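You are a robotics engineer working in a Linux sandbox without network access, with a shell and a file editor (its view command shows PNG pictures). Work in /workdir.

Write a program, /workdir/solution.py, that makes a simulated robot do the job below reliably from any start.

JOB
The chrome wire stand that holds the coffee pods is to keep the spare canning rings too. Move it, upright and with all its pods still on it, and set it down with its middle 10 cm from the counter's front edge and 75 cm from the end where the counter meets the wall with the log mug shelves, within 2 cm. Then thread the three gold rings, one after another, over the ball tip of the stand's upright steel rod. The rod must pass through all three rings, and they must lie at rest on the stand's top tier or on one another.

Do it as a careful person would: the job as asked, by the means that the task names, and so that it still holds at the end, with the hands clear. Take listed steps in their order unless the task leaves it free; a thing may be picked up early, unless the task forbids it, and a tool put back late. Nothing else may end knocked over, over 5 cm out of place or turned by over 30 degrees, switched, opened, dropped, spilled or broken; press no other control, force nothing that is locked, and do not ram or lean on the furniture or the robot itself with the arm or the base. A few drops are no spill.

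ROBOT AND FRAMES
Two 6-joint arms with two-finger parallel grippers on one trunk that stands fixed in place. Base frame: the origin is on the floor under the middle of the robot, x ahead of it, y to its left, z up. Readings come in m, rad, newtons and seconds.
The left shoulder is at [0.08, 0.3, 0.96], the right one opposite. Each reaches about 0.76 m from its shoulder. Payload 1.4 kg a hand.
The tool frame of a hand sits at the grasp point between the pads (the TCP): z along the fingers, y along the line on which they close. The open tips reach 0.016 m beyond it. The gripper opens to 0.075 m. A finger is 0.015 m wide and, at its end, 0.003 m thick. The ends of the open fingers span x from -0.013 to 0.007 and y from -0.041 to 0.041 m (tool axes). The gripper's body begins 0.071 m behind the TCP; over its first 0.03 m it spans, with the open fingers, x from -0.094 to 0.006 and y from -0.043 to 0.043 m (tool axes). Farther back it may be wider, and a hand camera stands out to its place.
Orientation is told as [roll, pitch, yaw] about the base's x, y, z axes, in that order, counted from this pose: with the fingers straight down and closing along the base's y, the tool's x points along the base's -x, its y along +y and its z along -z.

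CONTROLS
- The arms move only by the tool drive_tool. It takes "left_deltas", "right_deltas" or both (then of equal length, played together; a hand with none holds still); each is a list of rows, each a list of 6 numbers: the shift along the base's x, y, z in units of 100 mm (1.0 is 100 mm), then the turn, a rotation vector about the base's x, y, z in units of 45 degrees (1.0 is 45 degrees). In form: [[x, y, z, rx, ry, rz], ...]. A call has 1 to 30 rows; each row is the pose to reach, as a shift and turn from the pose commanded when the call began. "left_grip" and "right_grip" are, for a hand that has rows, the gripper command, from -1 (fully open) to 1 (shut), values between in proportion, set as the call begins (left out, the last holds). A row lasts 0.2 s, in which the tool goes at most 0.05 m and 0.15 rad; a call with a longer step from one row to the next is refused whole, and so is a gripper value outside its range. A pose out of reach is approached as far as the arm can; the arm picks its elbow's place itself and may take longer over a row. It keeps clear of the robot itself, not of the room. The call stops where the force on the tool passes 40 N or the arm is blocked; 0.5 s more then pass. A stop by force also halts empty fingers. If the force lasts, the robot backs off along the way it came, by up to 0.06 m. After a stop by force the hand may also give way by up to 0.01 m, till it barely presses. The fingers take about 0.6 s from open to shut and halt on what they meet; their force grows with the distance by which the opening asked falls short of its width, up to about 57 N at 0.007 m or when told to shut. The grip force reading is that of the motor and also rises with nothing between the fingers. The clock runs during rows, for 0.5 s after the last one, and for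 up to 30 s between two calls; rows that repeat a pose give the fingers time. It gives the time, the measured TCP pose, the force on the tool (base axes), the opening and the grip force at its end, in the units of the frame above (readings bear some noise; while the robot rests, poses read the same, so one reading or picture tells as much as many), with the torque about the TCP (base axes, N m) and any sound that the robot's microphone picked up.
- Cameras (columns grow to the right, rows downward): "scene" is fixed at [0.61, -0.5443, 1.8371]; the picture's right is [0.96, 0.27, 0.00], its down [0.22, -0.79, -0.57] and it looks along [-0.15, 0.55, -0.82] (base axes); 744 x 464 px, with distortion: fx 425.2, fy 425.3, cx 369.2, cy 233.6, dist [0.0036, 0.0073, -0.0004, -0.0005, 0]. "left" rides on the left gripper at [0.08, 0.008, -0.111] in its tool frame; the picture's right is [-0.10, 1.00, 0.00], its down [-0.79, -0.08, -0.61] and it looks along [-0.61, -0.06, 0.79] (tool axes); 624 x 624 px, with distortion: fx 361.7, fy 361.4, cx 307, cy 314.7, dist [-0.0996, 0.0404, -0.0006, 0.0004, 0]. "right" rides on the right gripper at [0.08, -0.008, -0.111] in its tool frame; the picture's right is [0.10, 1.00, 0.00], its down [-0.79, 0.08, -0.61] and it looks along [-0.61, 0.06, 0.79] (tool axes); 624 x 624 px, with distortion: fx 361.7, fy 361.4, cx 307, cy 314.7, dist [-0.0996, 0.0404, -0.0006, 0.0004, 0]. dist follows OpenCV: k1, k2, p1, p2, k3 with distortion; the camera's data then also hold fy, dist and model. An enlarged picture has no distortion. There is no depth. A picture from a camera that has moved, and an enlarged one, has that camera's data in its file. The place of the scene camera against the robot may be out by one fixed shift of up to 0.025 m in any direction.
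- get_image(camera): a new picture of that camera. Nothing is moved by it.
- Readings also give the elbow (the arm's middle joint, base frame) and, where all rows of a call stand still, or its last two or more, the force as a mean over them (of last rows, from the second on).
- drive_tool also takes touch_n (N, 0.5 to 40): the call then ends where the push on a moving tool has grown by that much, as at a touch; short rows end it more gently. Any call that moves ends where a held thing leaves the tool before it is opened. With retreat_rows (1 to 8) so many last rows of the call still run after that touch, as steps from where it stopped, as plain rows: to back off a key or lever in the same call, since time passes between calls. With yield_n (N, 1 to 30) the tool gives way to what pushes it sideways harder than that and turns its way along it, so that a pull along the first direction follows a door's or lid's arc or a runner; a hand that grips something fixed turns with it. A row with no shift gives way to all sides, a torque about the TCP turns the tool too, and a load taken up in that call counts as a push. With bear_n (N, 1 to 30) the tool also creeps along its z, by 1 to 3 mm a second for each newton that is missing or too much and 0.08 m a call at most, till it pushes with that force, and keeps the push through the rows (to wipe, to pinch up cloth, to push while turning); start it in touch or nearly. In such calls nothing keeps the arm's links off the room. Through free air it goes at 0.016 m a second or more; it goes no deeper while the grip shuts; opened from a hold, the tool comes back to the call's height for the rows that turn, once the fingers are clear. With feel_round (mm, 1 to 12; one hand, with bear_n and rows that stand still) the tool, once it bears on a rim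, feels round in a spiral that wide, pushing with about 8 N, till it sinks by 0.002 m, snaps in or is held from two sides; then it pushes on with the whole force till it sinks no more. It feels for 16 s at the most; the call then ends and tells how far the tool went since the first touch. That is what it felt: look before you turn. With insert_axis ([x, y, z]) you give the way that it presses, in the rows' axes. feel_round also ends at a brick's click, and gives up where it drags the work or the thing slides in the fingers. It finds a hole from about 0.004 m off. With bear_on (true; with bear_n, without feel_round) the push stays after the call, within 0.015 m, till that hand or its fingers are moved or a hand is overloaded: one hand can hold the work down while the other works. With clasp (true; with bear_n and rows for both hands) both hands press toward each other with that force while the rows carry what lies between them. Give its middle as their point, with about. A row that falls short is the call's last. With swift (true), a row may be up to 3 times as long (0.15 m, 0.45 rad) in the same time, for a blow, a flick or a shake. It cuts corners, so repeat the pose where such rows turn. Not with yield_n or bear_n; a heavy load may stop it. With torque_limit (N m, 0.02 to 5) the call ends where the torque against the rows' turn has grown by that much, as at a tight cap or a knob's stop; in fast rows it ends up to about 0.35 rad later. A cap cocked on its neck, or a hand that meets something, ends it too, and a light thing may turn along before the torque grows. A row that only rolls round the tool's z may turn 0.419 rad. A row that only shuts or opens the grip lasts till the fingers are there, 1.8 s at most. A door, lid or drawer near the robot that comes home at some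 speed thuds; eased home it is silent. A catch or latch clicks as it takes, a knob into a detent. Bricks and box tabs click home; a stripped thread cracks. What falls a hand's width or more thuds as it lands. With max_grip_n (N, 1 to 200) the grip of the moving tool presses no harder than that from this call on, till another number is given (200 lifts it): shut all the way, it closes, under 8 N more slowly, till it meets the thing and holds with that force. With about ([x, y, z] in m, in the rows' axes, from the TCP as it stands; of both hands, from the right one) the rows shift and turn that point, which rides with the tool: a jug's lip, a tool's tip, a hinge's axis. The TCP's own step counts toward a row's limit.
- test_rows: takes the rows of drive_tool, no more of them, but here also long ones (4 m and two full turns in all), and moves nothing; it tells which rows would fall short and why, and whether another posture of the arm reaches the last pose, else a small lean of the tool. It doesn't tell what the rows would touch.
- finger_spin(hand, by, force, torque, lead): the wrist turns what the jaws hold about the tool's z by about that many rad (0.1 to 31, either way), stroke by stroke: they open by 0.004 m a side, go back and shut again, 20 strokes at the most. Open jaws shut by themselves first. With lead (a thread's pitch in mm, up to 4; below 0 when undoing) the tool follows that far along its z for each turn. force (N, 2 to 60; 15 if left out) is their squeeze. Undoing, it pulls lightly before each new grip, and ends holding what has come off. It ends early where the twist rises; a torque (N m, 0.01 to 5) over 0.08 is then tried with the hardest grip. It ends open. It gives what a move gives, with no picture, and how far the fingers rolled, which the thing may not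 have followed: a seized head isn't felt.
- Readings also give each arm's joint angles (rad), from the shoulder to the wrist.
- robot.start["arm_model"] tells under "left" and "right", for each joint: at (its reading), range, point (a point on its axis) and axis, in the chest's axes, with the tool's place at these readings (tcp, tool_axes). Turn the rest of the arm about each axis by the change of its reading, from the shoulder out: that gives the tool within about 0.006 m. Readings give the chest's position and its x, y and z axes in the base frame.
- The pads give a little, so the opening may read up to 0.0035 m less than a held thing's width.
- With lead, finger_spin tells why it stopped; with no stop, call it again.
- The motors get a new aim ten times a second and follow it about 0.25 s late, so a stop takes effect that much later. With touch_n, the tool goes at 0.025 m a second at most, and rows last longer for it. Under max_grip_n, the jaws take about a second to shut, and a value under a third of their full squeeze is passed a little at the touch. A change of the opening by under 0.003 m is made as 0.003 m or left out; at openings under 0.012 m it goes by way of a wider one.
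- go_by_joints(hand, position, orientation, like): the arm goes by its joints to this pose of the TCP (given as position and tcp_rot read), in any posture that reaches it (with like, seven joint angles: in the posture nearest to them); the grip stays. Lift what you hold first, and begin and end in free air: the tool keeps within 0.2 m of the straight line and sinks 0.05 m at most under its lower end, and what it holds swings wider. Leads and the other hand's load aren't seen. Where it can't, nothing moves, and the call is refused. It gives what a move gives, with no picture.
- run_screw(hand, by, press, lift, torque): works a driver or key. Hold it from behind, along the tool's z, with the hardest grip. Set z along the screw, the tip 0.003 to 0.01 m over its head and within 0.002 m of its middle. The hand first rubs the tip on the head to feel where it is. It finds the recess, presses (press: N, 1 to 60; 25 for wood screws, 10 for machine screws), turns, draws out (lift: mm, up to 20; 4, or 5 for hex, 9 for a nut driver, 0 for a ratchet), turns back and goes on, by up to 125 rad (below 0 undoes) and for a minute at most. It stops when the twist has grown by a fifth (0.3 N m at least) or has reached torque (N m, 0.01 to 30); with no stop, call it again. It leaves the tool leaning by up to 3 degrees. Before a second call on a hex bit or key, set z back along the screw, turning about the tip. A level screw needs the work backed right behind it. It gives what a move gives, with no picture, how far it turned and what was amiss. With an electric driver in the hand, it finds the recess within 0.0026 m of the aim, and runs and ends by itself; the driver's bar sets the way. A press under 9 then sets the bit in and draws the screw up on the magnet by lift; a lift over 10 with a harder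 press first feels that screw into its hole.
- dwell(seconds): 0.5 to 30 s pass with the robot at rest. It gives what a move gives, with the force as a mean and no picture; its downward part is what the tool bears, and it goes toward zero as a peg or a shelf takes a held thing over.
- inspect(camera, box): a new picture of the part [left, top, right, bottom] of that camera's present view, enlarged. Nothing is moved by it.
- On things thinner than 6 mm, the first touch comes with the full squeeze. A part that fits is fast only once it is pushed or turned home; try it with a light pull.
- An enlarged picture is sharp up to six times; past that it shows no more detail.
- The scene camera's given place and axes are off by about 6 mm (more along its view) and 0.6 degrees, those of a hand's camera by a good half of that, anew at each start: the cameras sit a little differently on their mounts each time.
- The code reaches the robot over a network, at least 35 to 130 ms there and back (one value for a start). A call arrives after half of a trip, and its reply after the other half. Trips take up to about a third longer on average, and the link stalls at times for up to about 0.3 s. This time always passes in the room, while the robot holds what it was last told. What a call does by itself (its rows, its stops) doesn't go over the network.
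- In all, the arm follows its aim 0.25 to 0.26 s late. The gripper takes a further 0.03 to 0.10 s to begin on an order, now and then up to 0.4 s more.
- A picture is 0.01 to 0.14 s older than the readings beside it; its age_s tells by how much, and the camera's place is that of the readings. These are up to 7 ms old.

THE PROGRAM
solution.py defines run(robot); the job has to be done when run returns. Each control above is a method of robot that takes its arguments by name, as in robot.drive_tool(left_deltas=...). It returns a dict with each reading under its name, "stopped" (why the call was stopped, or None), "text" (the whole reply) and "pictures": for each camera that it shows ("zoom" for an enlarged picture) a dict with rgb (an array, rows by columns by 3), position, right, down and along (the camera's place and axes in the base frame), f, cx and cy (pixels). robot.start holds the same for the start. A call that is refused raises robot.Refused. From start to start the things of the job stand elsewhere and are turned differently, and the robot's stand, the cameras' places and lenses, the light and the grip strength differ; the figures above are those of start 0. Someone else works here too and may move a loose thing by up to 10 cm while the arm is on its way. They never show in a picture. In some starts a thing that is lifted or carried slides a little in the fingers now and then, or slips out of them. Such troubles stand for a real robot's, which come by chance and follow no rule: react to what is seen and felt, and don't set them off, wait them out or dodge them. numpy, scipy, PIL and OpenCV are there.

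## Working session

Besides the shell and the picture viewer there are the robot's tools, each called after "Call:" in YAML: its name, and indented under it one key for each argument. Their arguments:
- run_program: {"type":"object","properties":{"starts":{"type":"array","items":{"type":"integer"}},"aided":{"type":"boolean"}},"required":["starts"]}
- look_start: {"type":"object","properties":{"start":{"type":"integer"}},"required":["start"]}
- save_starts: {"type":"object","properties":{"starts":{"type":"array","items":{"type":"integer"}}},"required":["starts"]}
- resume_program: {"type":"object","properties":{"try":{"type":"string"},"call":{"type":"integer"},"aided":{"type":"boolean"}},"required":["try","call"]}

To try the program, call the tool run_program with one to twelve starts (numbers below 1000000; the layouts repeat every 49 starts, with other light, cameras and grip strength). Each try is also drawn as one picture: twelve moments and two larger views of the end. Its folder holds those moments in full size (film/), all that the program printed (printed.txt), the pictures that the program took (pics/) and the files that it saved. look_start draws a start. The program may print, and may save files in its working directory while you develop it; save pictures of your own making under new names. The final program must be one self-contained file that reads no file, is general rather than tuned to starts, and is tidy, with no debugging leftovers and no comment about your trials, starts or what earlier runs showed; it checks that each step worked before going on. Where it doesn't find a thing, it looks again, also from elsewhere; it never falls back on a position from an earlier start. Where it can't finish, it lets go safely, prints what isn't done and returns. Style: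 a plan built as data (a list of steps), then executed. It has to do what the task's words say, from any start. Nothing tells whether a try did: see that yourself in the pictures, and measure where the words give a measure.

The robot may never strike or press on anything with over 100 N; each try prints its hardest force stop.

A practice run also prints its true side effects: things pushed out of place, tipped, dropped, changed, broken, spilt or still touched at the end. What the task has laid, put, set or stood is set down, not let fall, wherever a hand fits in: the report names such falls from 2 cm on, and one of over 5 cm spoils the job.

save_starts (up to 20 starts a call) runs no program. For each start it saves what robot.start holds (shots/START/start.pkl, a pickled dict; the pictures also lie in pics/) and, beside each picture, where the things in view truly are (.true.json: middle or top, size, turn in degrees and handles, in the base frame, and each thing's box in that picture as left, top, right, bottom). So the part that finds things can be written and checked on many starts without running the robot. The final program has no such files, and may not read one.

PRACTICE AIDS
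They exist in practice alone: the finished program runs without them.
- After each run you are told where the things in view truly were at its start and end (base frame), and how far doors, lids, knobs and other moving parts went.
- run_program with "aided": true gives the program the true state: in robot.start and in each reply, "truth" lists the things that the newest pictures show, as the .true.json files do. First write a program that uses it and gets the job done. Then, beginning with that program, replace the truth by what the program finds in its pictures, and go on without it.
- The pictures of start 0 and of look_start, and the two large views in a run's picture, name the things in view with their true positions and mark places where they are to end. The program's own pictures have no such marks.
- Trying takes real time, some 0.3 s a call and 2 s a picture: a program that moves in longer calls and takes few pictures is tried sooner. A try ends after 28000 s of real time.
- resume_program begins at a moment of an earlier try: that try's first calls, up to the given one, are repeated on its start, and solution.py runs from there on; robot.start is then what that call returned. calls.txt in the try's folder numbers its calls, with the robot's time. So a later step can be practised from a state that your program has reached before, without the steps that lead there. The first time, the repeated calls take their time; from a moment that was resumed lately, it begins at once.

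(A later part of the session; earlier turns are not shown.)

View /workdir/dev/m.png

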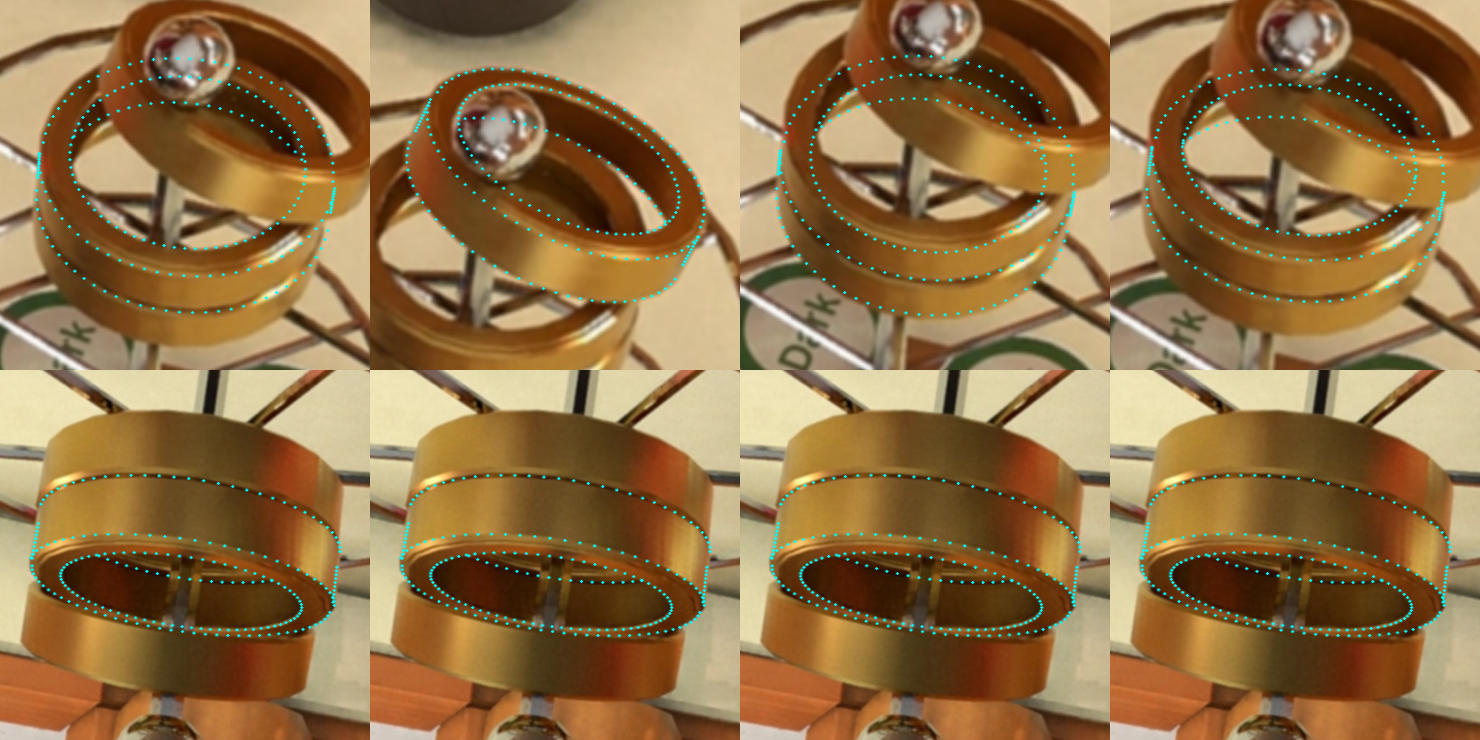

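```bash
cd /workdir/dev; wc -l src/*.py dbg.py; cat src/a_head.py; cat src/b_vision.py
```

```text
   65 src/a_head.py
  326 src/b_vision.py
  265 src/c_arm.py
   92 src/d_room.py
   88 src/dbg.py
  699 src/e_job.py
   86 src/x_aided.py
 1621 total
"""Move the pod stand to its new place, then thread the three canning rings over its rod.

The scene camera finds the counter's corner and the things on it. Every grasp and every
threading is then aimed with the hand's own camera, by fitting the thing's known outline.
Lengths are in metres; the hand's tilt (from straight down) and yaw are in degrees.
"""
from collections import Counter, namedtuple
from functools import cache

import cv2
import numpy as np
from scipy.spatial.transform import Rotation

# The job.
FROM_EDGE, FROM_WALL = 0.10, 0.75
RING_COUNT = 3

# Sizes of the things and of the fixed furniture.
COUNTER_Z = 0.91
COUNTER_SPAN = ((0.40, 0.90), (-0.70, 0.70))   # the x and y within which things are sought
SLAB_THICKNESS, SLAB_CHAMFER, HANDLES_PROUD = 0.035, 0.0075, 0.015
TRIM_DEPTH, TRIM_HEIGHTS = 0.02, (0.005, 0.06)
POD_COUNT, POD_RIM, POD_TOP = 4, 0.0215, 0.052
BASE_RADIUS, BASE_HEIGHT = 0.0742, 0.0075
HOOP_RADIUS, HOOP_HEIGHTS, WIRE_RADIUS = 0.0699, (0.0904, 0.1654), 0.0018
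TIER_HEIGHT = HOOP_HEIGHTS[1] + WIRE_RADIUS
ROD_RADIUS, BALL_RADIUS, BALL_HEIGHT = 0.0033, 0.0108, 0.2393
RING_RADIUS, RING_HOLE, RING_HEIGHT = 0.0368, 0.0292, 0.015
RING_WALL, RING_CHAMFER = 0.0024, 0.0014
CANISTER_RADIUS, CANISTER_HEIGHT, LABEL_HEIGHTS = 0.043, 0.25, (0.03, 0.17)

UP = np.array([0.0, 0.0, 1.0])
ZERO = np.zeros(3)
LEVEL = np.eye(3)


class Trouble(Exception):
    """A step cannot go on."""


def unit(vectors):
    return vectors / (np.linalg.norm(vectors, axis=-1, keepdims=True) + 1e-12)


def turn(rotvec):
    return Rotation.from_rotvec(rotvec).as_matrix()


def rotvec_of(matrix):
    return Rotation.from_matrix(matrix).as_rotvec()


def heading(yaw):
    return np.array([np.cos(np.radians(yaw)), np.sin(np.radians(yaw)), 0.0])


def at_height(point, z):
    return np.array([point[0], point[1], z])


def apart(a, b):
    """Distance as seen from above."""
    return float(np.hypot(a[0] - b[0], a[1] - b[1]))


# ---------------------------------------------------------------------------- pictures

EDGE_NOISE = 0.002

# A thing's foot (or a ring's middle), its axes, and how well its outline matched (0 to 1).
Sighting = namedtuple("Sighting", "place axes score")


def camera_axes(picture):
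    return Rotation.from_matrix(np.transpose([picture["right"], picture["down"], picture["along"]])).as_matrix()


def sample(image, pixels):
    """The image's values at rows and columns of pixels; zero outside it."""
    return cv2.remap(image, np.ascontiguousarray(pixels, np.float32), None, cv2.INTER_LINEAR)


class View:
    """An undistorted picture with its camera, its edges and its golden parts."""

    def __init__(self, picture, eye, axes):
        self.eye, self.axes = eye, axes
        self.f, self.centre = picture["f"], np.array([picture["cx"], picture["cy"]])
        self.size = np.array(picture["rgb"].shape[1::-1])
        self.rgb = cv2.GaussianBlur(picture["rgb"].astype(np.float32), (0, 0), 0.8)
        dx, dy = (cv2.Sobel(np.log(self.rgb + 25), -1, *way, scale=1 / 8) for way in ((1, 0), (0, 1)))
        xx, xy, yy = (dx * dx).sum(2), (dx * dy).sum(2), (dy * dy).sum(2)
        self.edges = np.dstack([xx - yy, 2 * xy]) / (xx + yy + EDGE_NOISE)[..., None]
        red, green, blue = cv2.split(self.rgb)
        self.gold = (np.minimum(red, green) - blue) / (red + green + blue + 20)

    def project(self, points):
        local = (points - self.eye) @ self.axes
        return self.centre + self.f * local[..., :2] / np.maximum(local[..., 2:], 0.01)

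    def shows(self, pixels):
        return np.all((pixels > 1) & (pixels < self.size - 2), axis=-1)

    def pixels_per_metre(self, point):
        return self.f / np.linalg.norm(point - self.eye)

    def trace(self, points, tangents):
        """The pixels of an outline, and the directions across it."""
        pixels = self.project(points)
        way = unit(self.project(points + 1e-4 * tangents) - pixels)
        return pixels, np.stack([-way[..., 1], way[..., 0]], -1)

    def support(self, pixels, across, blur=0):
        """How well the picture's edges agree with an outline, point by point (-1 to 1)."""
        field = sample(cv2.GaussianBlur(self.edges, (0, 0), blur) if blur else self.edges, pixels)
        x, y = across[..., 0], across[..., 1]
        return field[..., 0] * (x * x - y * y) + field[..., 1] * 2 * x * y


# An outline is a function of the eye's place in the thing's frame. It gives rows of
# points on the visible contours, each followed by the contour's direction.

def circle(radius, z, count=72):
    angles = np.linspace(0, 2 * np.pi, count, endpoint=False)
    cos, sin = np.cos(angles), np.sin(angles)
    return np.c_[radius * cos, radius * sin, np.full(count, z), -sin, cos, np.zeros(count)]


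def line(start, end, count):
    return np.c_[np.linspace(start, end, count), np.tile(unit(np.subtract(end, start)), (count, 1))]


def tube(core, radius, eye):
    sideways = np.c_[radius * unit(np.cross(core[:, :3] - eye, core[:, 3:])), np.zeros((len(core), 3))]
    return np.vstack([core + sideways, core - sideways])


def facing(rim, eye):
    return (rim[:, :2] * (eye[:2] - rim[:, :2])).sum(1) > 0


def sight_radius(rim, eye, z):
    """How far from the axis the lines of sight to a rim's points pass the height z."""
    share = (z - eye[2]) / (rim[:, 2:3] - eye[2])
    return np.linalg.norm(eye[:2] + share * (rim[:, :2] - eye[:2]), axis=1)


def ball_outline(eye, count):
    to_ball = unit(BALL_HEIGHT * UP - eye)
    sideways = unit(np.cross(to_ball, UP))
    disc = np.array([sideways, np.cross(to_ball, sideways), to_ball])
    return (circle(BALL_RADIUS, 0, count).reshape(-1, 2, 3) @ disc).reshape(-1, 6) + np.r_[BALL_HEIGHT * UP, ZERO]


def rod_outline(eye, lowest):
    return tube(line(lowest * UP, (BALL_HEIGHT - BALL_RADIUS) * UP, 36), ROD_RADIUS, eye)


def tip_outline(eye):
    return np.vstack([ball_outline(eye, 150), rod_outline(eye, TIER_HEIGHT + 2 * RING_HEIGHT)])


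def stand_outline(eye):
    hoops = [tube(circle(HOOP_RADIUS, z), WIRE_RADIUS, eye) for z in HOOP_HEIGHTS]
    base = np.vstack([circle(BASE_RADIUS, 0), circle(BASE_RADIUS, BASE_HEIGHT)])
    return np.vstack([ball_outline(eye, 32), rod_outline(eye, HOOP_HEIGHTS[0]), *hoops, base[facing(base, eye)]])


def ring_outline(eye):
    if eye[2] < 0:
        return ring_outline(eye * [1, 1, -1]) * [1, 1, -1, 1, 1, -1]
    half = RING_HEIGHT / 2
    wall = np.vstack([circle(RING_RADIUS, -half), circle(RING_RADIUS, half - RING_CHAMFER)])
    top = circle(RING_RADIUS - RING_CHAMFER / 2, half - RING_CHAMFER / 3)
    foot = circle(RING_RADIUS - RING_WALL, -half)
    sides = tube(line(-0.7 * half * UP, 0.5 * half * UP, 10), RING_RADIUS, eye)
    return np.vstack([wall[facing(wall, eye)], top[~facing(top, eye)], sides, circle(RING_HOLE, half),
                      foot[sight_radius(foot, eye, half) < RING_HOLE]])


def canister_outline(eye):
    rims = np.vstack([circle(CANISTER_RADIUS, z) for z in (0, *LABEL_HEIGHTS)])
    sides = tube(line(ZERO, LABEL_HEIGHTS[1] * UP, 50), CANISTER_RADIUS, eye)
    return np.vstack([rims[facing(rims, eye)], sides])


def placed(outline, view, place, axes):
    rows = outline((view.eye - place) @ axes)
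    return rows[:, :3] @ axes.T + place, rows[:, 3:] @ axes.T


def match(view, outline, place, axes=LEVEL):
    """The share of an outline that the picture bears out."""
    pixels, across = view.trace(*placed(outline, view, place, axes))
    shown = view.shows(pixels)
    return float(view.support(pixels[None], across[None])[0][shown].sum() / max(shown.sum(), 0.4 * len(shown)))


def fit(view, outline, place, axes, lean, reach):
    """Pull an outline onto the edges within reach, leaning it by about lean at the most."""
    freedom = np.array([0.03, 0.03, 0.03, lean, lean])
    moved = np.zeros(5)
    for width in np.geomspace(max(reach * view.pixels_per_metre(place), 1.5), 1.0, 8).repeat(3):
        points, tangents = placed(outline, view, place, axes)
        pixels, across = view.trace(points, tangents)
        offsets = np.arange(-round(3 * width), round(3 * width) + 1.0)
        strength = view.support(pixels[:, None] + offsets[:, None] * across[:, None], across[:, None])
        pull = np.maximum(strength, 0) ** 2 * np.exp(-0.5 * (offsets / width) ** 2)
        total = pull.sum(1) + 1e-9
        weight = total / (total + 1.0) / (2 * width) ** 2
        ways = [*LEVEL, *(np.cross(axis, points - place) for axis in LEVEL[:2])]
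        slopes = np.stack([((view.project(points + 1e-5 * way) - pixels) * across).sum(1) for way in ways], 1)
        slopes *= freedom / 1e-5
        step = np.linalg.solve(slopes.T * weight @ slopes + np.eye(5),
                               1.5 * slopes.T @ (weight * (pull @ offsets) / total) - moved)
        moved += step
        place, axes = place + (step * freedom)[:3], turn(np.r_[(step * freedom)[3:], 0]) @ axes
    return Sighting(place, axes, match(view, outline, place, axes))


def turned_to(eye, places, rows):
    """Rows made for an eye along +x, for a round thing at each place: turned so as to face the eye."""
    ahead = unit((eye - places) * [1, 1, 0])
    frames = np.stack([ahead, np.cross(UP, ahead), np.broadcast_to(UP, ahead.shape)], 1)
    return rows @ frames


def edge_evidence(view, outline, places, leans, blur):
    """How well the blurred edges agree with the outline at each of many poses."""
    away = view.eye - places.mean(0)
    rows = outline(np.array([np.hypot(away[0], away[1]), 0, away[2]]))[::3]
    points, tangents = (turned_to(view.eye, places, part) @ leans for part in (rows[:, :3], rows[:, 3:]))
    return view.support(*view.trace(points + places[:, None], tangents), blur).mean(1)


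def ring_evidence(view, places):
    """How much of the way round each place is golden against its surroundings and its middle (up to 1)."""
    body, outside = circle(0.034, 0.003, 24)[:, :3], circle(0.05, 0, 24)[:, :3]
    outside[:, 2] = -outside[:, 0] * RING_HEIGHT / 0.1
    body, outside, middle = (sample(view.gold, view.project(turned_to(view.eye, places, part) + places[:, None]))
                             for part in (body, outside, np.zeros((1, 3))))
    contrast = [np.clip((body - other) / 0.07, -1, 1).mean(1) for other in (outside, middle)]
    return 0.7 * contrast[0] + 0.3 * contrast[1]


def golden_wall(view, ring):
    """Whether a good part of a ring's near wall is golden."""
    wall = circle(RING_RADIUS, -0.002)
    points = wall[facing(wall, (view.eye - ring.place) @ ring.axes), :3] @ ring.axes.T + ring.place
    return np.mean(sample(view.gold, view.project(points)[None]) > 0.1) > 0.3


def peaks(places, scores, spacing, count):
    """Indices of the best scores whose places lie apart."""
    found, scores = [], scores.copy()
    while len(found) < count and scores.max() > -np.inf:
        found.append(int(scores.argmax()))
        scores[np.linalg.norm(places - places[found[-1]], axis=1) < spacing] = -np.inf
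    return found


def locate(view, outline, guess, spread, lean=0.0, axes=LEVEL):
    """The best fit of an outline within about spread (along x, y, z) of a guess."""
    def steepness(place, axes):
        return np.abs((unit(view.eye - place) * axes[..., 2]).sum(-1))

    def edge_on(*pose):
        """Any two lines would pass for a ring seen edge-on, so that counts only where it is expected."""
        return (steepness(*pose) < min(0.11, steepness(guess, axes) - 0.085)) & (outline is ring_outline)

    def plausible(seen):
        return (np.linalg.norm(seen.place - guess) < 2 * np.max(spread) + 0.003 and not edge_on(seen.place, seen.axes)
                and (outline is not ring_outline or golden_wall(view, seen)))

    draws = np.random.default_rng(0).uniform(-1, 1, (6000, 5))
    places = guess + spread * draws[:, :3]
    leans = turn(np.c_[lean * draws[:, 3:], np.zeros(len(draws))]) @ axes
    reach = max(0.002, 0.04 * np.max(spread))
    scores = edge_evidence(view, outline, places, leans.transpose(0, 2, 1), reach * view.pixels_per_metre(guess))
    starts = [(places[i], leans[i]) for i in peaks(places, scores - edge_on(places, leans), 3 * reach, 8)]
    fits = [fit(view, outline, *start, lean, 1.3 * reach) for start in [(guess, axes), *starts]]
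    return max([Sighting(guess, axes, 0.0), *filter(plausible, fits)], key=lambda seen: seen.score)


def grid(step, z):
    """Places all over the counter."""
    xs, ys = (np.arange(low, high, step) for low, high in COUNTER_SPAN)
    return np.stack(np.meshgrid(xs, ys, [z]), -1).reshape(-1, 3)


def ring_candidates(view):
    """Places on the counter where the picture may show a ring."""
    places = grid(0.005, COUNTER_Z + RING_HEIGHT / 2)
    scores = ring_evidence(view, places)
    return [places[i] for i in peaks(places, scores, 0.05, 6) if scores[i] > 0.55]


def count_pods(view, stand):
    """How many green-rimmed lids show on the stand's base."""
    red, green, blue = cv2.split(view.rgb / np.sqrt(np.median(view.rgb, axis=(0, 1)) + 1))
    greenish = np.float32(green > 1.1 * np.maximum(red, blue))
    lids = np.vstack([circle(radius, POD_TOP, 120)[:, :3] for radius in np.arange(0.03, 0.07, 0.002)])
    rims = (lids[:, None] + circle(POD_RIM, 0, 36)[:, :3]) @ stand.axes.T + stand.place
    scores = sample(greenish, view.project(rims)).mean(1)
    return sum(scores[i] > 0.27 for i in peaks(lids, scores, 2 * POD_RIM, 6))


def step_scores(view, mix, level, starts, ends, inward):
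    """How clearly a shade drops past a level across each of many lines (up to 1), going against inward.

    mix weighs the logarithms of red, green and blue into the shade; the level counts from the counter's.
    """
    shade = np.log(view.rgb + 10) @ np.float32(mix)
    patch = view.project(grid(0.02, COUNTER_Z))
    shade -= np.median(sample(shade, patch[view.shows(patch)][None])) + level
    points = np.linspace(starts, ends, 100, axis=1)
    pixels, across = view.trace(points, unit(ends - starts)[:, None])
    across *= np.sign(((view.project(points + 0.001 * inward) - pixels) * across).sum(2, keepdims=True))
    steps = 0
    for far in (1, 2, 3):
        inside, outside = sample(shade, pixels + far * across), sample(shade, pixels - far * across)
        steps += np.tanh((inside - outside) / 0.3) * np.clip(1 + np.minimum(inside, -outside) / 0.2, 0, 1) / 3
    steps *= np.clip(2 * view.support(pixels, across), 0, 1)
    shown = view.shows(pixels + 3 * across) & view.shows(pixels - 3 * across)
    return (steps * shown).sum(1) / np.maximum(shown.sum(1), 40)


def find_front_edge(view):
    """Two points of the slab's front edge, the one nearer the wall last, or None."""
    x, slant = (part.ravel() for part in np.meshgrid(np.arange(0.33, 0.62, 0.001), np.arange(-0.04, 0.041, 0.002)))
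    z = COUNTER_Z - np.where(view.eye[0] > x, SLAB_CHAMFER, SLAB_THICKNESS)
    starts, ends = np.c_[x - slant, np.full_like(x, -0.45), z], np.c_[x + slant, np.full_like(x, 0.45), z]
    scores = step_scores(view, (0, 0, 1), -0.3, starts, ends, LEVEL[0])
    best = scores.argmax()
    return (at_height(starts[best], COUNTER_Z), at_height(ends[best], COUNTER_Z)) if scores[best] > 0.3 else None


def find_wall(view, near, along):
    """Where the front edge meets the wall, told by both edges of the wooden trim, and how clearly (0 if not)."""
    places, inward = near + np.arange(-0.2, 0.2, 0.001)[:, None] * along, np.cross(UP, along)
    lower, upper = (step_scores(view, (-2, 1, 1), level, places + z * UP, places + z * UP + 0.26 * inward, along)
                    for z, level in zip(TRIM_HEIGHTS, (-0.42, -0.9)))
    scores = (lower + 0.1) * (upper + 0.1)
    best, rival = peaks(places, scores, 0.02, 2)
    return places[best] - TRIM_DEPTH * along, scores[best] * (scores[best] > max(0.06, 1.4 * scores[rival]))


class Camera:
    """Takes enlarged pictures. A hand camera's eye and axes are kept in the tool frame."""

    def __init__(self, robot, name, arm=None):
        self.robot, self.name, self.arm = robot, name, arm
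        picture = robot.start["pictures"][name]
        self.f, self.centre = picture["f"], np.array([picture["cx"], picture["cy"]])
        self.size = np.array(picture["rgb"].shape[1::-1])
        self.eye, self.axes = np.array(picture["position"]), camera_axes(picture)
        if arm:
            self.eye, self.axes = arm.axes.T @ (self.eye - arm.tcp), arm.axes.T @ self.axes

    def pose(self):
        if self.arm is None:
            return self.eye, self.axes
        return self.arm.spot(self.eye).point, self.arm.true_axes @ self.axes

    def look(self, point=None, radius=0.0):
        """A picture of all within radius of a point, or of the whole view."""
        box = np.r_[0, 0, self.size]
        if point is not None:
            eye, axes = self.pose()
            local = (point - eye) @ axes
            scale = self.f / max(local[2], 0.05)
            half = np.clip(scale * radius, self.size.min() / 12, self.size.min() / 2)
            middle = np.clip(self.centre + scale * local[:2], half, self.size - half)
            box = np.r_[middle - half, middle + half]
        picture = self.robot.inspect(camera=self.name, box=[int(value) for value in box])["pictures"]["zoom"]
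        if self.arm:
            axes = camera_axes(picture) @ self.axes.T
            self.arm.update(picture["position"] - axes @ self.eye, axes)
        return View(picture, *self.pose())

    def level(self, sightings, heights):
        """Put the camera's pose right, given upright things and the heights of their places."""
        rows, misses = [np.diag([1 / 0.012, 1 / 0.012, 1 / 0.02])], [ZERO]
        for (place, axes, _), height in zip(sightings, heights):
            x, y, _ = place - self.eye
            rows.append([[y / 0.003, -x / 0.003, 1 / 0.003], [0, 1 / 0.008, 0], [1 / 0.008, 0, 0]])
            misses.append([(height - place[2]) / 0.003, -axes[0, 2] / 0.008, axes[1, 2] / 0.008])
        about_x, about_y, rise = np.linalg.lstsq(np.vstack(rows), np.concatenate(misses), rcond=None)[0]
        self.eye, self.axes = self.eye + rise * UP, turn([about_x, about_y, 0]) @ self.axes

wc: dbg.py: No such file or directory
```

```bash
cd /workdir/dev; cat src/c_arm.py; cat src/d_room.py
```

```text
# ---------------------------------------------------------------------------- arms

FINGERS_DOWN = np.diag([-1.0, 1.0, -1.0])
FULL_GAP = 0.075
JOINT_LAG = np.array([4, 10, 9, 9, 6, 5]) * 1e-3       # rad by which friction holds a joint back
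JOINT_STIFFNESS = np.array([80, 80, 80, 10, 10, 10])   # N m / rad
ELBOW, ELBOW_STRAIGHT = 2, 0.24

# A nearly straight or fast elbow leaves the hand far from where it is read. So the elbow keeps
# at least this bend (rad), and the bend changes by no more than this share in a row.
LEAST_BEND, BEND_PACE = 0.31, 0.15
ROW_STEP, LOADED_STEP = (0.045, 0.135), (0.033, 0.08)   # the longest shift and the widest turn (rad)

# Spheres (x, y, z, radius) in the tool frame that cover the hand, its camera and one finger.
HAND_SPHERES = np.array(
    [[x, y, -0.086, 0.028] for x in (-0.018, -0.07) for y in (-0.026, 0.026)]
    + [[-0.044, 0, -0.125, 0.034], [-0.044, 0, -0.166, 0.036], [-0.095, 0, -0.166, 0.044],
       [-0.044, 0, -0.205, 0.036], [0.08, 0, -0.113, 0.014], [0.035, 0, -0.117, 0.01]])
FINGER_SPHERES = np.array([[-0.003, 0.001, 0.006, 0.009], [-0.009, 0.004, -0.02, 0.014],
                           [-0.008, 0.011, -0.056, 0.018], [-0.044, 0.011, -0.052, 0.018],
                           [-0.08, 0.011, -0.06, 0.018]])
NO_SPHERES = np.zeros((0, 4))

# Where a point that rides with the hand is to be, how the hand is to lean there,
# and how much further it may tilt up in order to reach.
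Spot = namedtuple("Spot", "point tilt yaw leeway", defaults=[50])


def hand_axes(tilt, yaw):
    return Rotation.from_euler("xyz", [0, -tilt, yaw], degrees=True).as_matrix() @ FINGERS_DOWN


def moved(spot, shift):
    return spot._replace(point=spot.point + shift)


class Arm:
    """Kinematics of one arm, and moves that allow for its friction and sag.

    The readings come from the motors; skew and shift tell how the hand truly lies against them.
    """

    def __init__(self, robot, side):
        self.robot, self.side = robot, side
        model = robot.start["arm_model"][side]
        chest = np.array(robot.start["chest position"])
        joints = [i for i, (low, high) in enumerate(model["range"]) if high > low]
        self.model_q = np.array(model["at"])[joints]
        self.limits = (np.array(model["range"])[joints] + [0.05, -0.05]).T
        self.limits[0, ELBOW] = ELBOW_STRAIGHT + LEAST_BEND
        self.pivots = np.array(model["point"])[joints] + chest
        self.hinges = unit(np.array(model["axis"])[joints])
        self.model_tcp = np.array(model["tcp"]) + chest
        self.model_axes = Rotation.from_matrix(np.transpose(model["tool_axes"])).as_matrix()
        self.q = self.model_q
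        self.read(robot.start)
        self.aim = (self.tcp, self.axes)
        self.load, self.skew, self.shift = 0.0, LEVEL, ZERO
        self.camera = Camera(robot, side, self)

    def update(self, tcp, axes):
        self.tcp, self.axes = tcp, axes
        self.q, _ = self.solve(tcp, axes, self.q)

    def read(self, reply):
        self.gap, self.posture = reply[self.side + "_finger_gap"], reply[self.side + "_joint angles"]
        turned = Rotation.from_euler("xyz", reply[self.side + "_tcp_rot"]).as_matrix()
        self.update(np.array(reply[self.side + "_position"]), turned @ FINGERS_DOWN)

    def command(self, tcp, axes):
        """Command a nearby pose outright. False if the robot stopped on the way."""
        turned = Rotation.from_matrix(axes @ FINGERS_DOWN.T).as_euler("xyz")
        reply = self.robot.go_by_joints(hand=self.side, position=tcp.tolist(), orientation=turned.tolist(),
                                        like=list(self.posture))
        self.read(reply)
        self.aim = (self.tcp, self.axes) if reply["stopped"] else (tcp, axes)
        return not reply["stopped"]

    def anchor(self):
        """Command the present pose, so that the rows count from a pose that is known."""
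        self.command(self.tcp, self.axes)
        self.load = 0.0

    @property
    def base(self):
        return self.pivots[0] + self.shift

    @property
    def home(self):
        return Spot(at_height(self.base + [0.2, 0, 0], 0.93), 15, 0)

    @property
    def is_home(self):
        return np.linalg.norm(self.spot().point - self.home.point) < 0.04

    @property
    def ready(self):
        return Spot(at_height(self.base + [0.24, 0, 0], 1.02), 25, 0)

    @property
    def true_axes(self):
        return self.axes @ self.skew

    def spot(self, rider=ZERO):
        """Where the hand is now; rider is the point meant, in the tool frame."""
        axes = self.true_axes
        tilt, yaw = np.degrees(np.arctan2([-axes[2, 0], -axes[0, 1]], [-axes[2, 2], axes[1, 1]]))
        return Spot(self.tcp + self.shift + axes @ rider, tilt, yaw)

    def into_hand(self, thing):
        """A sighting in the tool frame."""
        return thing._replace(place=(thing.place - self.spot().point) @ self.true_axes,
                              axes=self.true_axes.T @ thing.axes)

    def out_of_hand(self, thing):
        return thing._replace(place=self.spot(thing.place).point, axes=self.true_axes @ thing.axes)

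    def align(self, seen_up, true_up):
        """Put the skew right, given that a direction which seemed to be seen_up is true_up."""
        self.skew = self.axes.T @ turn(np.cross(seen_up, true_up)) @ self.true_axes

    def bearing(self, point):
        return float(np.degrees(np.arctan2(point[1] - self.base[1], point[0] - self.base[0])))

    def forward(self, q):
        """TCP, tool axes, joint places and Jacobian at the joint angles q."""
        rotation, shift, places, hinges = LEVEL, ZERO, [], []
        steps = turn(self.hinges * (q - self.model_q)[:, None])
        for pivot, hinge, step in zip(self.pivots, self.hinges, steps):
            places.append(rotation @ pivot + shift)
            hinges.append(rotation @ hinge)
            rotation = rotation @ step
            shift = places[-1] - rotation @ pivot
        tcp = rotation @ self.model_tcp + shift
        jacobian = np.hstack([np.cross(hinges, tcp - places), hinges]).T
        return tcp, rotation @ self.model_axes, np.array(places), jacobian

    def solve(self, tcp, axes, q):
        """Joint angles near q for a pose, and whether the arm reaches it with some room to spare."""
        for _ in range(12):
            now, now_axes, _, jacobian = self.forward(q)
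            miss = np.r_[tcp - now, rotvec_of(axes @ now_axes.T)]
            if np.abs(miss).max() < 1e-4:
                return q, bool(np.all(q > self.limits[0]) and np.all(q < self.limits[1]))
            step = np.linalg.solve(jacobian.T @ jacobian + 1e-7 * np.eye(6), jacobian.T @ miss)
            q = q + step / max(1.0, np.abs(step).max() / 0.5)
            q[ELBOW] = max(q[ELBOW], ELBOW_STRAIGHT + 0.03)
        return q, False

    def reach(self, spot, rider, q):
        """Joint angles for a spot, tilting the hand up just as far as needed, or None."""
        def tilted(tilt):
            axes = hand_axes(tilt, spot.yaw)
            return self.solve(spot.point - self.shift - axes @ rider, axes @ self.skew.T, q)

        for tilt in np.arange(spot.tilt, min(spot.tilt + spot.leeway, 105) + 0.1, 2.0):
            found, reached = tilted(tilt)
            if reached:
                break
        else:
            return None
        for less in (1, 0.5, 0.25, 0.125) if tilt > spot.tilt else ():
            nearer, reached = tilted(tilt - less)
            if reached:
                tilt, found = tilt - less, nearer
        return found

    def route(self, spots, rider=ZERO, stride=0.03):
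        """Joint angles along straight lines from the first spot through the others, or None."""
        path, q = [], self.q
        for a, b in zip(spots, spots[1:]):
            swing = np.hypot(b.tilt - a.tilt, b.yaw - a.yaw)
            count = int(max(np.linalg.norm(b.point - a.point) / stride, swing / (180 * stride))) + 1
            for share in np.arange(1, count + 1) / count:
                q = self.reach(Spot(*(u + share * (v - u) for u, v in zip(a, b))), rider, q)
                if q is None:
                    return None
                path.append(q)
        return path

    def spheres(self, path, gap, cargo):
        """For each pose of a path, spheres (x, y, z, radius) that cover the hand, its fingers, its cargo and the forearm."""
        finger = FINGER_SPHERES + [0, gap / 2, 0, 0]
        hand = np.vstack([HAND_SPHERES, finger, finger * [1, -1, 1, 1], cargo])
        cover = []
        for q in path:
            tcp, axes, places, _ = self.forward(q)
            forearm = np.c_[np.linspace(places[2], places[3], 6), np.full(6, 0.045)]
            cover.append(np.vstack([np.c_[tcp + hand[:, :3] @ (axes @ self.skew).T, hand[:, 3]], forearm]))
        return np.array(cover) + np.r_[self.shift, 0]

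    def give(self, q):
        """How far each joint gives way to each newton that hangs from the hand."""
        return self.forward(q)[3][2] / JOINT_STIFFNESS

    def weigh(self, height, rider):
        """The load that would explain by how much a point that rides with the hand misses a height."""
        sag_per_newton = self.give(self.q) @ self.forward(self.q)[3][2]
        return self.load + 0.7 * (height - self.spot(rider).point[2]) / sag_per_newton

    def play(self, aims, **options):
        """Command a list of poses. False if the robot stopped on the way."""
        for first in range(0, len(aims), 30):
            part = aims[first:first + 30]
            rows = [np.r_[(tcp - self.aim[0]) / 0.1, rotvec_of(axes @ self.aim[1].T) / (np.pi / 4)]
                    for tcp, axes in part]
            reply = self.robot.drive_tool(**{self.side + "_deltas": np.array(rows).tolist()}, **options)
            self.read(reply)
            self.aim = part[-1]
            if reply["stopped"] or "out of reach" in reply["text"]:
                return False
        return True

    def follow(self, path, load, extra=0.0):
        """Drive along a path of joint angles while the load changes over to the one given.

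        drive_tool takes an arm that sags under a load for a blocked one, so a load goes in short steps by the joints.
        """
        path = np.array([self.q, *path])
        paces = np.abs(np.diff(np.log(path[:, ELBOW] - ELBOW_STRAIGHT))) / BEND_PACE
        path = [q for a, b, pace in zip(path, path[1:], paces) for q in np.linspace(a, b, 2 + int(pace))[1:]]
        aims, before, way = [self.aim], self.q, np.zeros(6)
        longest, widest = LOADED_STEP if load else ROW_STEP
        for q, weight in zip(path, np.linspace(self.load, load, len(path) + 1)[1:]):
            way, before = np.clip(way + (q - before) / 0.003, -1, 1), q
            tcp, axes = self.forward(q + JOINT_LAG * way + weight * self.give(q) + extra)[:2]
            last_tcp, last_axes = aims[-1]
            shift, swing = tcp - last_tcp, rotvec_of(axes @ last_axes.T)
            count = int(max(np.linalg.norm(shift) / longest, np.linalg.norm(swing) / widest)) + 1
            aims += [(last_tcp + share * shift, turn(share * swing) @ last_axes)
                     for share in np.arange(1, count + 1) / count]
        self.load = load
        arrived = all(self.command(*aim) for aim in aims[1:]) if load else self.play(aims[1:] + aims[-1:])
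        if not arrived:
            self.anchor()
        return arrived

    def try_go(self, *spots, rider=ZERO, stride=0.03, within=None, load=None):
        """Move through the spots; with within, correct until that near the last one. False if stopped."""
        load = self.load if load is None else load
        path = self.route([self.spot(rider), *spots], rider, stride)
        if path is None:
            raise Trouble(f"the {self.side} hand cannot reach {np.round(spots[-1].point, 2)}")
        if not self.follow(path, load):
            return False
        extra, last_miss = 0.0, 0.0
        for _ in range(2 if within else 0):
            if np.linalg.norm(self.spot(rider).point - spots[-1].point) < within:
                break
            miss = np.clip(path[-1] - self.q, -0.03, 0.03)
            extra = np.where(miss * last_miss < 0, 0.0, extra + 0.4 * miss)
            last_miss = miss
            if not self.follow(path[-1:], load, extra):
                return False
        return True

    def go(self, *spots, **options):
        if not self.try_go(*spots, **options):
            raise Trouble(f"the {self.side} arm was stopped on its way")

    def set_gap(self, gap):
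        if not self.play([self.aim] * 3, **{self.side + "_grip": 1 - 2 * gap / FULL_GAP}):
            self.anchor()


# ---------------------------------------------------------------------------- room

# Boxes of fixed furniture: from and to which depth behind the counter's front edge,
# distance from the wall and height over the counter.
FIXTURES = np.array([
    [[-0.2, -1, -1], [1, 0.02, 2]],           # wall and trim
    [[-1, -1, -1], [-0.08, 0.1, 2]],          # curtain
    [[0, -1, 0.36], [1, 0.14, 2]],            # mug shelves
    [[-0.02, 0.09, 0.33], [0.04, 0.15, 2]],   # their post
    [[0.31, 0.18, 0], [1, 0.42, 0.4]],        # coffee machine
])
MARGIN, LEAST_MARGIN = 0.025, 0.004


def outside(excess):
    """Signed distance from a box or can, given by how much a point exceeds each of its extents."""
    return np.linalg.norm(np.maximum(excess, 0), axis=-1) + np.minimum(excess.max(-1), 0)


def ring_of_spheres(radius, z, size):
    return np.c_[circle(radius, z, 16)[:, :3], np.full(16, size)]


def as_cargo(spheres, held):
    """Spheres that cover a thing, in the tool frame of the hand that holds it."""
    return np.c_[held.place + spheres[:, :3] @ held.axes.T, spheres[:, 3]]


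RING_SPHERES = ring_of_spheres(RING_RADIUS - 0.007, 0, 0.008)
STAND_SPHERES = np.vstack([ring_of_spheres(BASE_RADIUS - 0.004, z, 0.005) for z in (0.005, *HOOP_HEIGHTS)])


class Room:
    """What has been seen of the counter and the things on it."""

    def __init__(self):
        self.corner, self.axes, self.corner_score = None, LEVEL, 0.0
        self.stand, self.canister, self.rings = None, None, []
        self.threaded, self.top_ring = 0, ZERO   # how many rings are on the rod, and the top one's place on the stand

    def on_counter(self, depth, from_wall):
        return self.corner + self.axes @ [depth, from_wall, 0]

    def measures(self, points):
        """Depth behind the front edge, distance from the wall and height over the counter."""
        return (points - self.corner) @ self.axes

    @property
    def goal(self):
        """Midway between the places that the slab's face and the drawer handles give as the front edge."""
        return self.on_counter(FROM_EDGE - HANDLES_PROUD / 2, FROM_WALL)

    def clearance(self, spheres, without=None):
        """For each pose, how far its spheres keep from everything but the thing named. Fingers may touch the counter."""
        points = spheres[..., :3]
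        local = self.measures(points)
        gaps = [outside(np.maximum(low - local, local - high)) for low, high in FIXTURES]
        over_counter = outside(np.stack([-local[..., 0], local[..., 2]], -1))
        gaps.append(np.where(np.arange(spheres.shape[1]) < len(HAND_SPHERES), over_counter, np.inf))
        cans = [(self.stand, BASE_RADIUS, TIER_HEIGHT), (self.stand, BALL_RADIUS, BALL_HEIGHT + BALL_RADIUS),
                (self.canister, CANISTER_RADIUS, CANISTER_HEIGHT),
                *((ring, RING_RADIUS, RING_HEIGHT / 2) for ring in self.rings)]
        for thing, radius, height in cans:
            if thing is not None and thing is not without:
                away = points - thing.place
                gaps.append(outside(np.stack([np.hypot(away[..., 0], away[..., 1]) - radius, away[..., 2] - height], -1)))
        return (np.min(gaps, axis=0) - spheres[..., 3]).min(-1)

    def risk(self, arm, spots, gap, without=None, held=None, cover=NO_SPHERES):
        """0 for a way with room to spare, more for a tight one, infinite if it is blocked or out of reach."""
        path = arm.route(spots, held.place if held else ZERO)
        if path is None:
            return np.inf
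        room = self.clearance(arm.spheres(path, gap, as_cargo(cover, held) if held else cover), without)
        if room.min() < min(LEAST_MARGIN, room[0] - 0.003):
            return np.inf
        tight = np.maximum(1 - room / MARGIN, 0) ** 2
        return float(tight.max() + tight.mean())


def safest(options, risk, good_enough=0.05):
    """The option of least risk, the earlier ones being preferred, and its risk; None if all are barred."""
    best, least = None, np.inf
    for number, option in enumerate(options):
        if least < good_enough + 0.01 * number:
            break
        value = risk(option) + 0.01 * number
        if value < least:
            best, least = option, value
    return best, least
```

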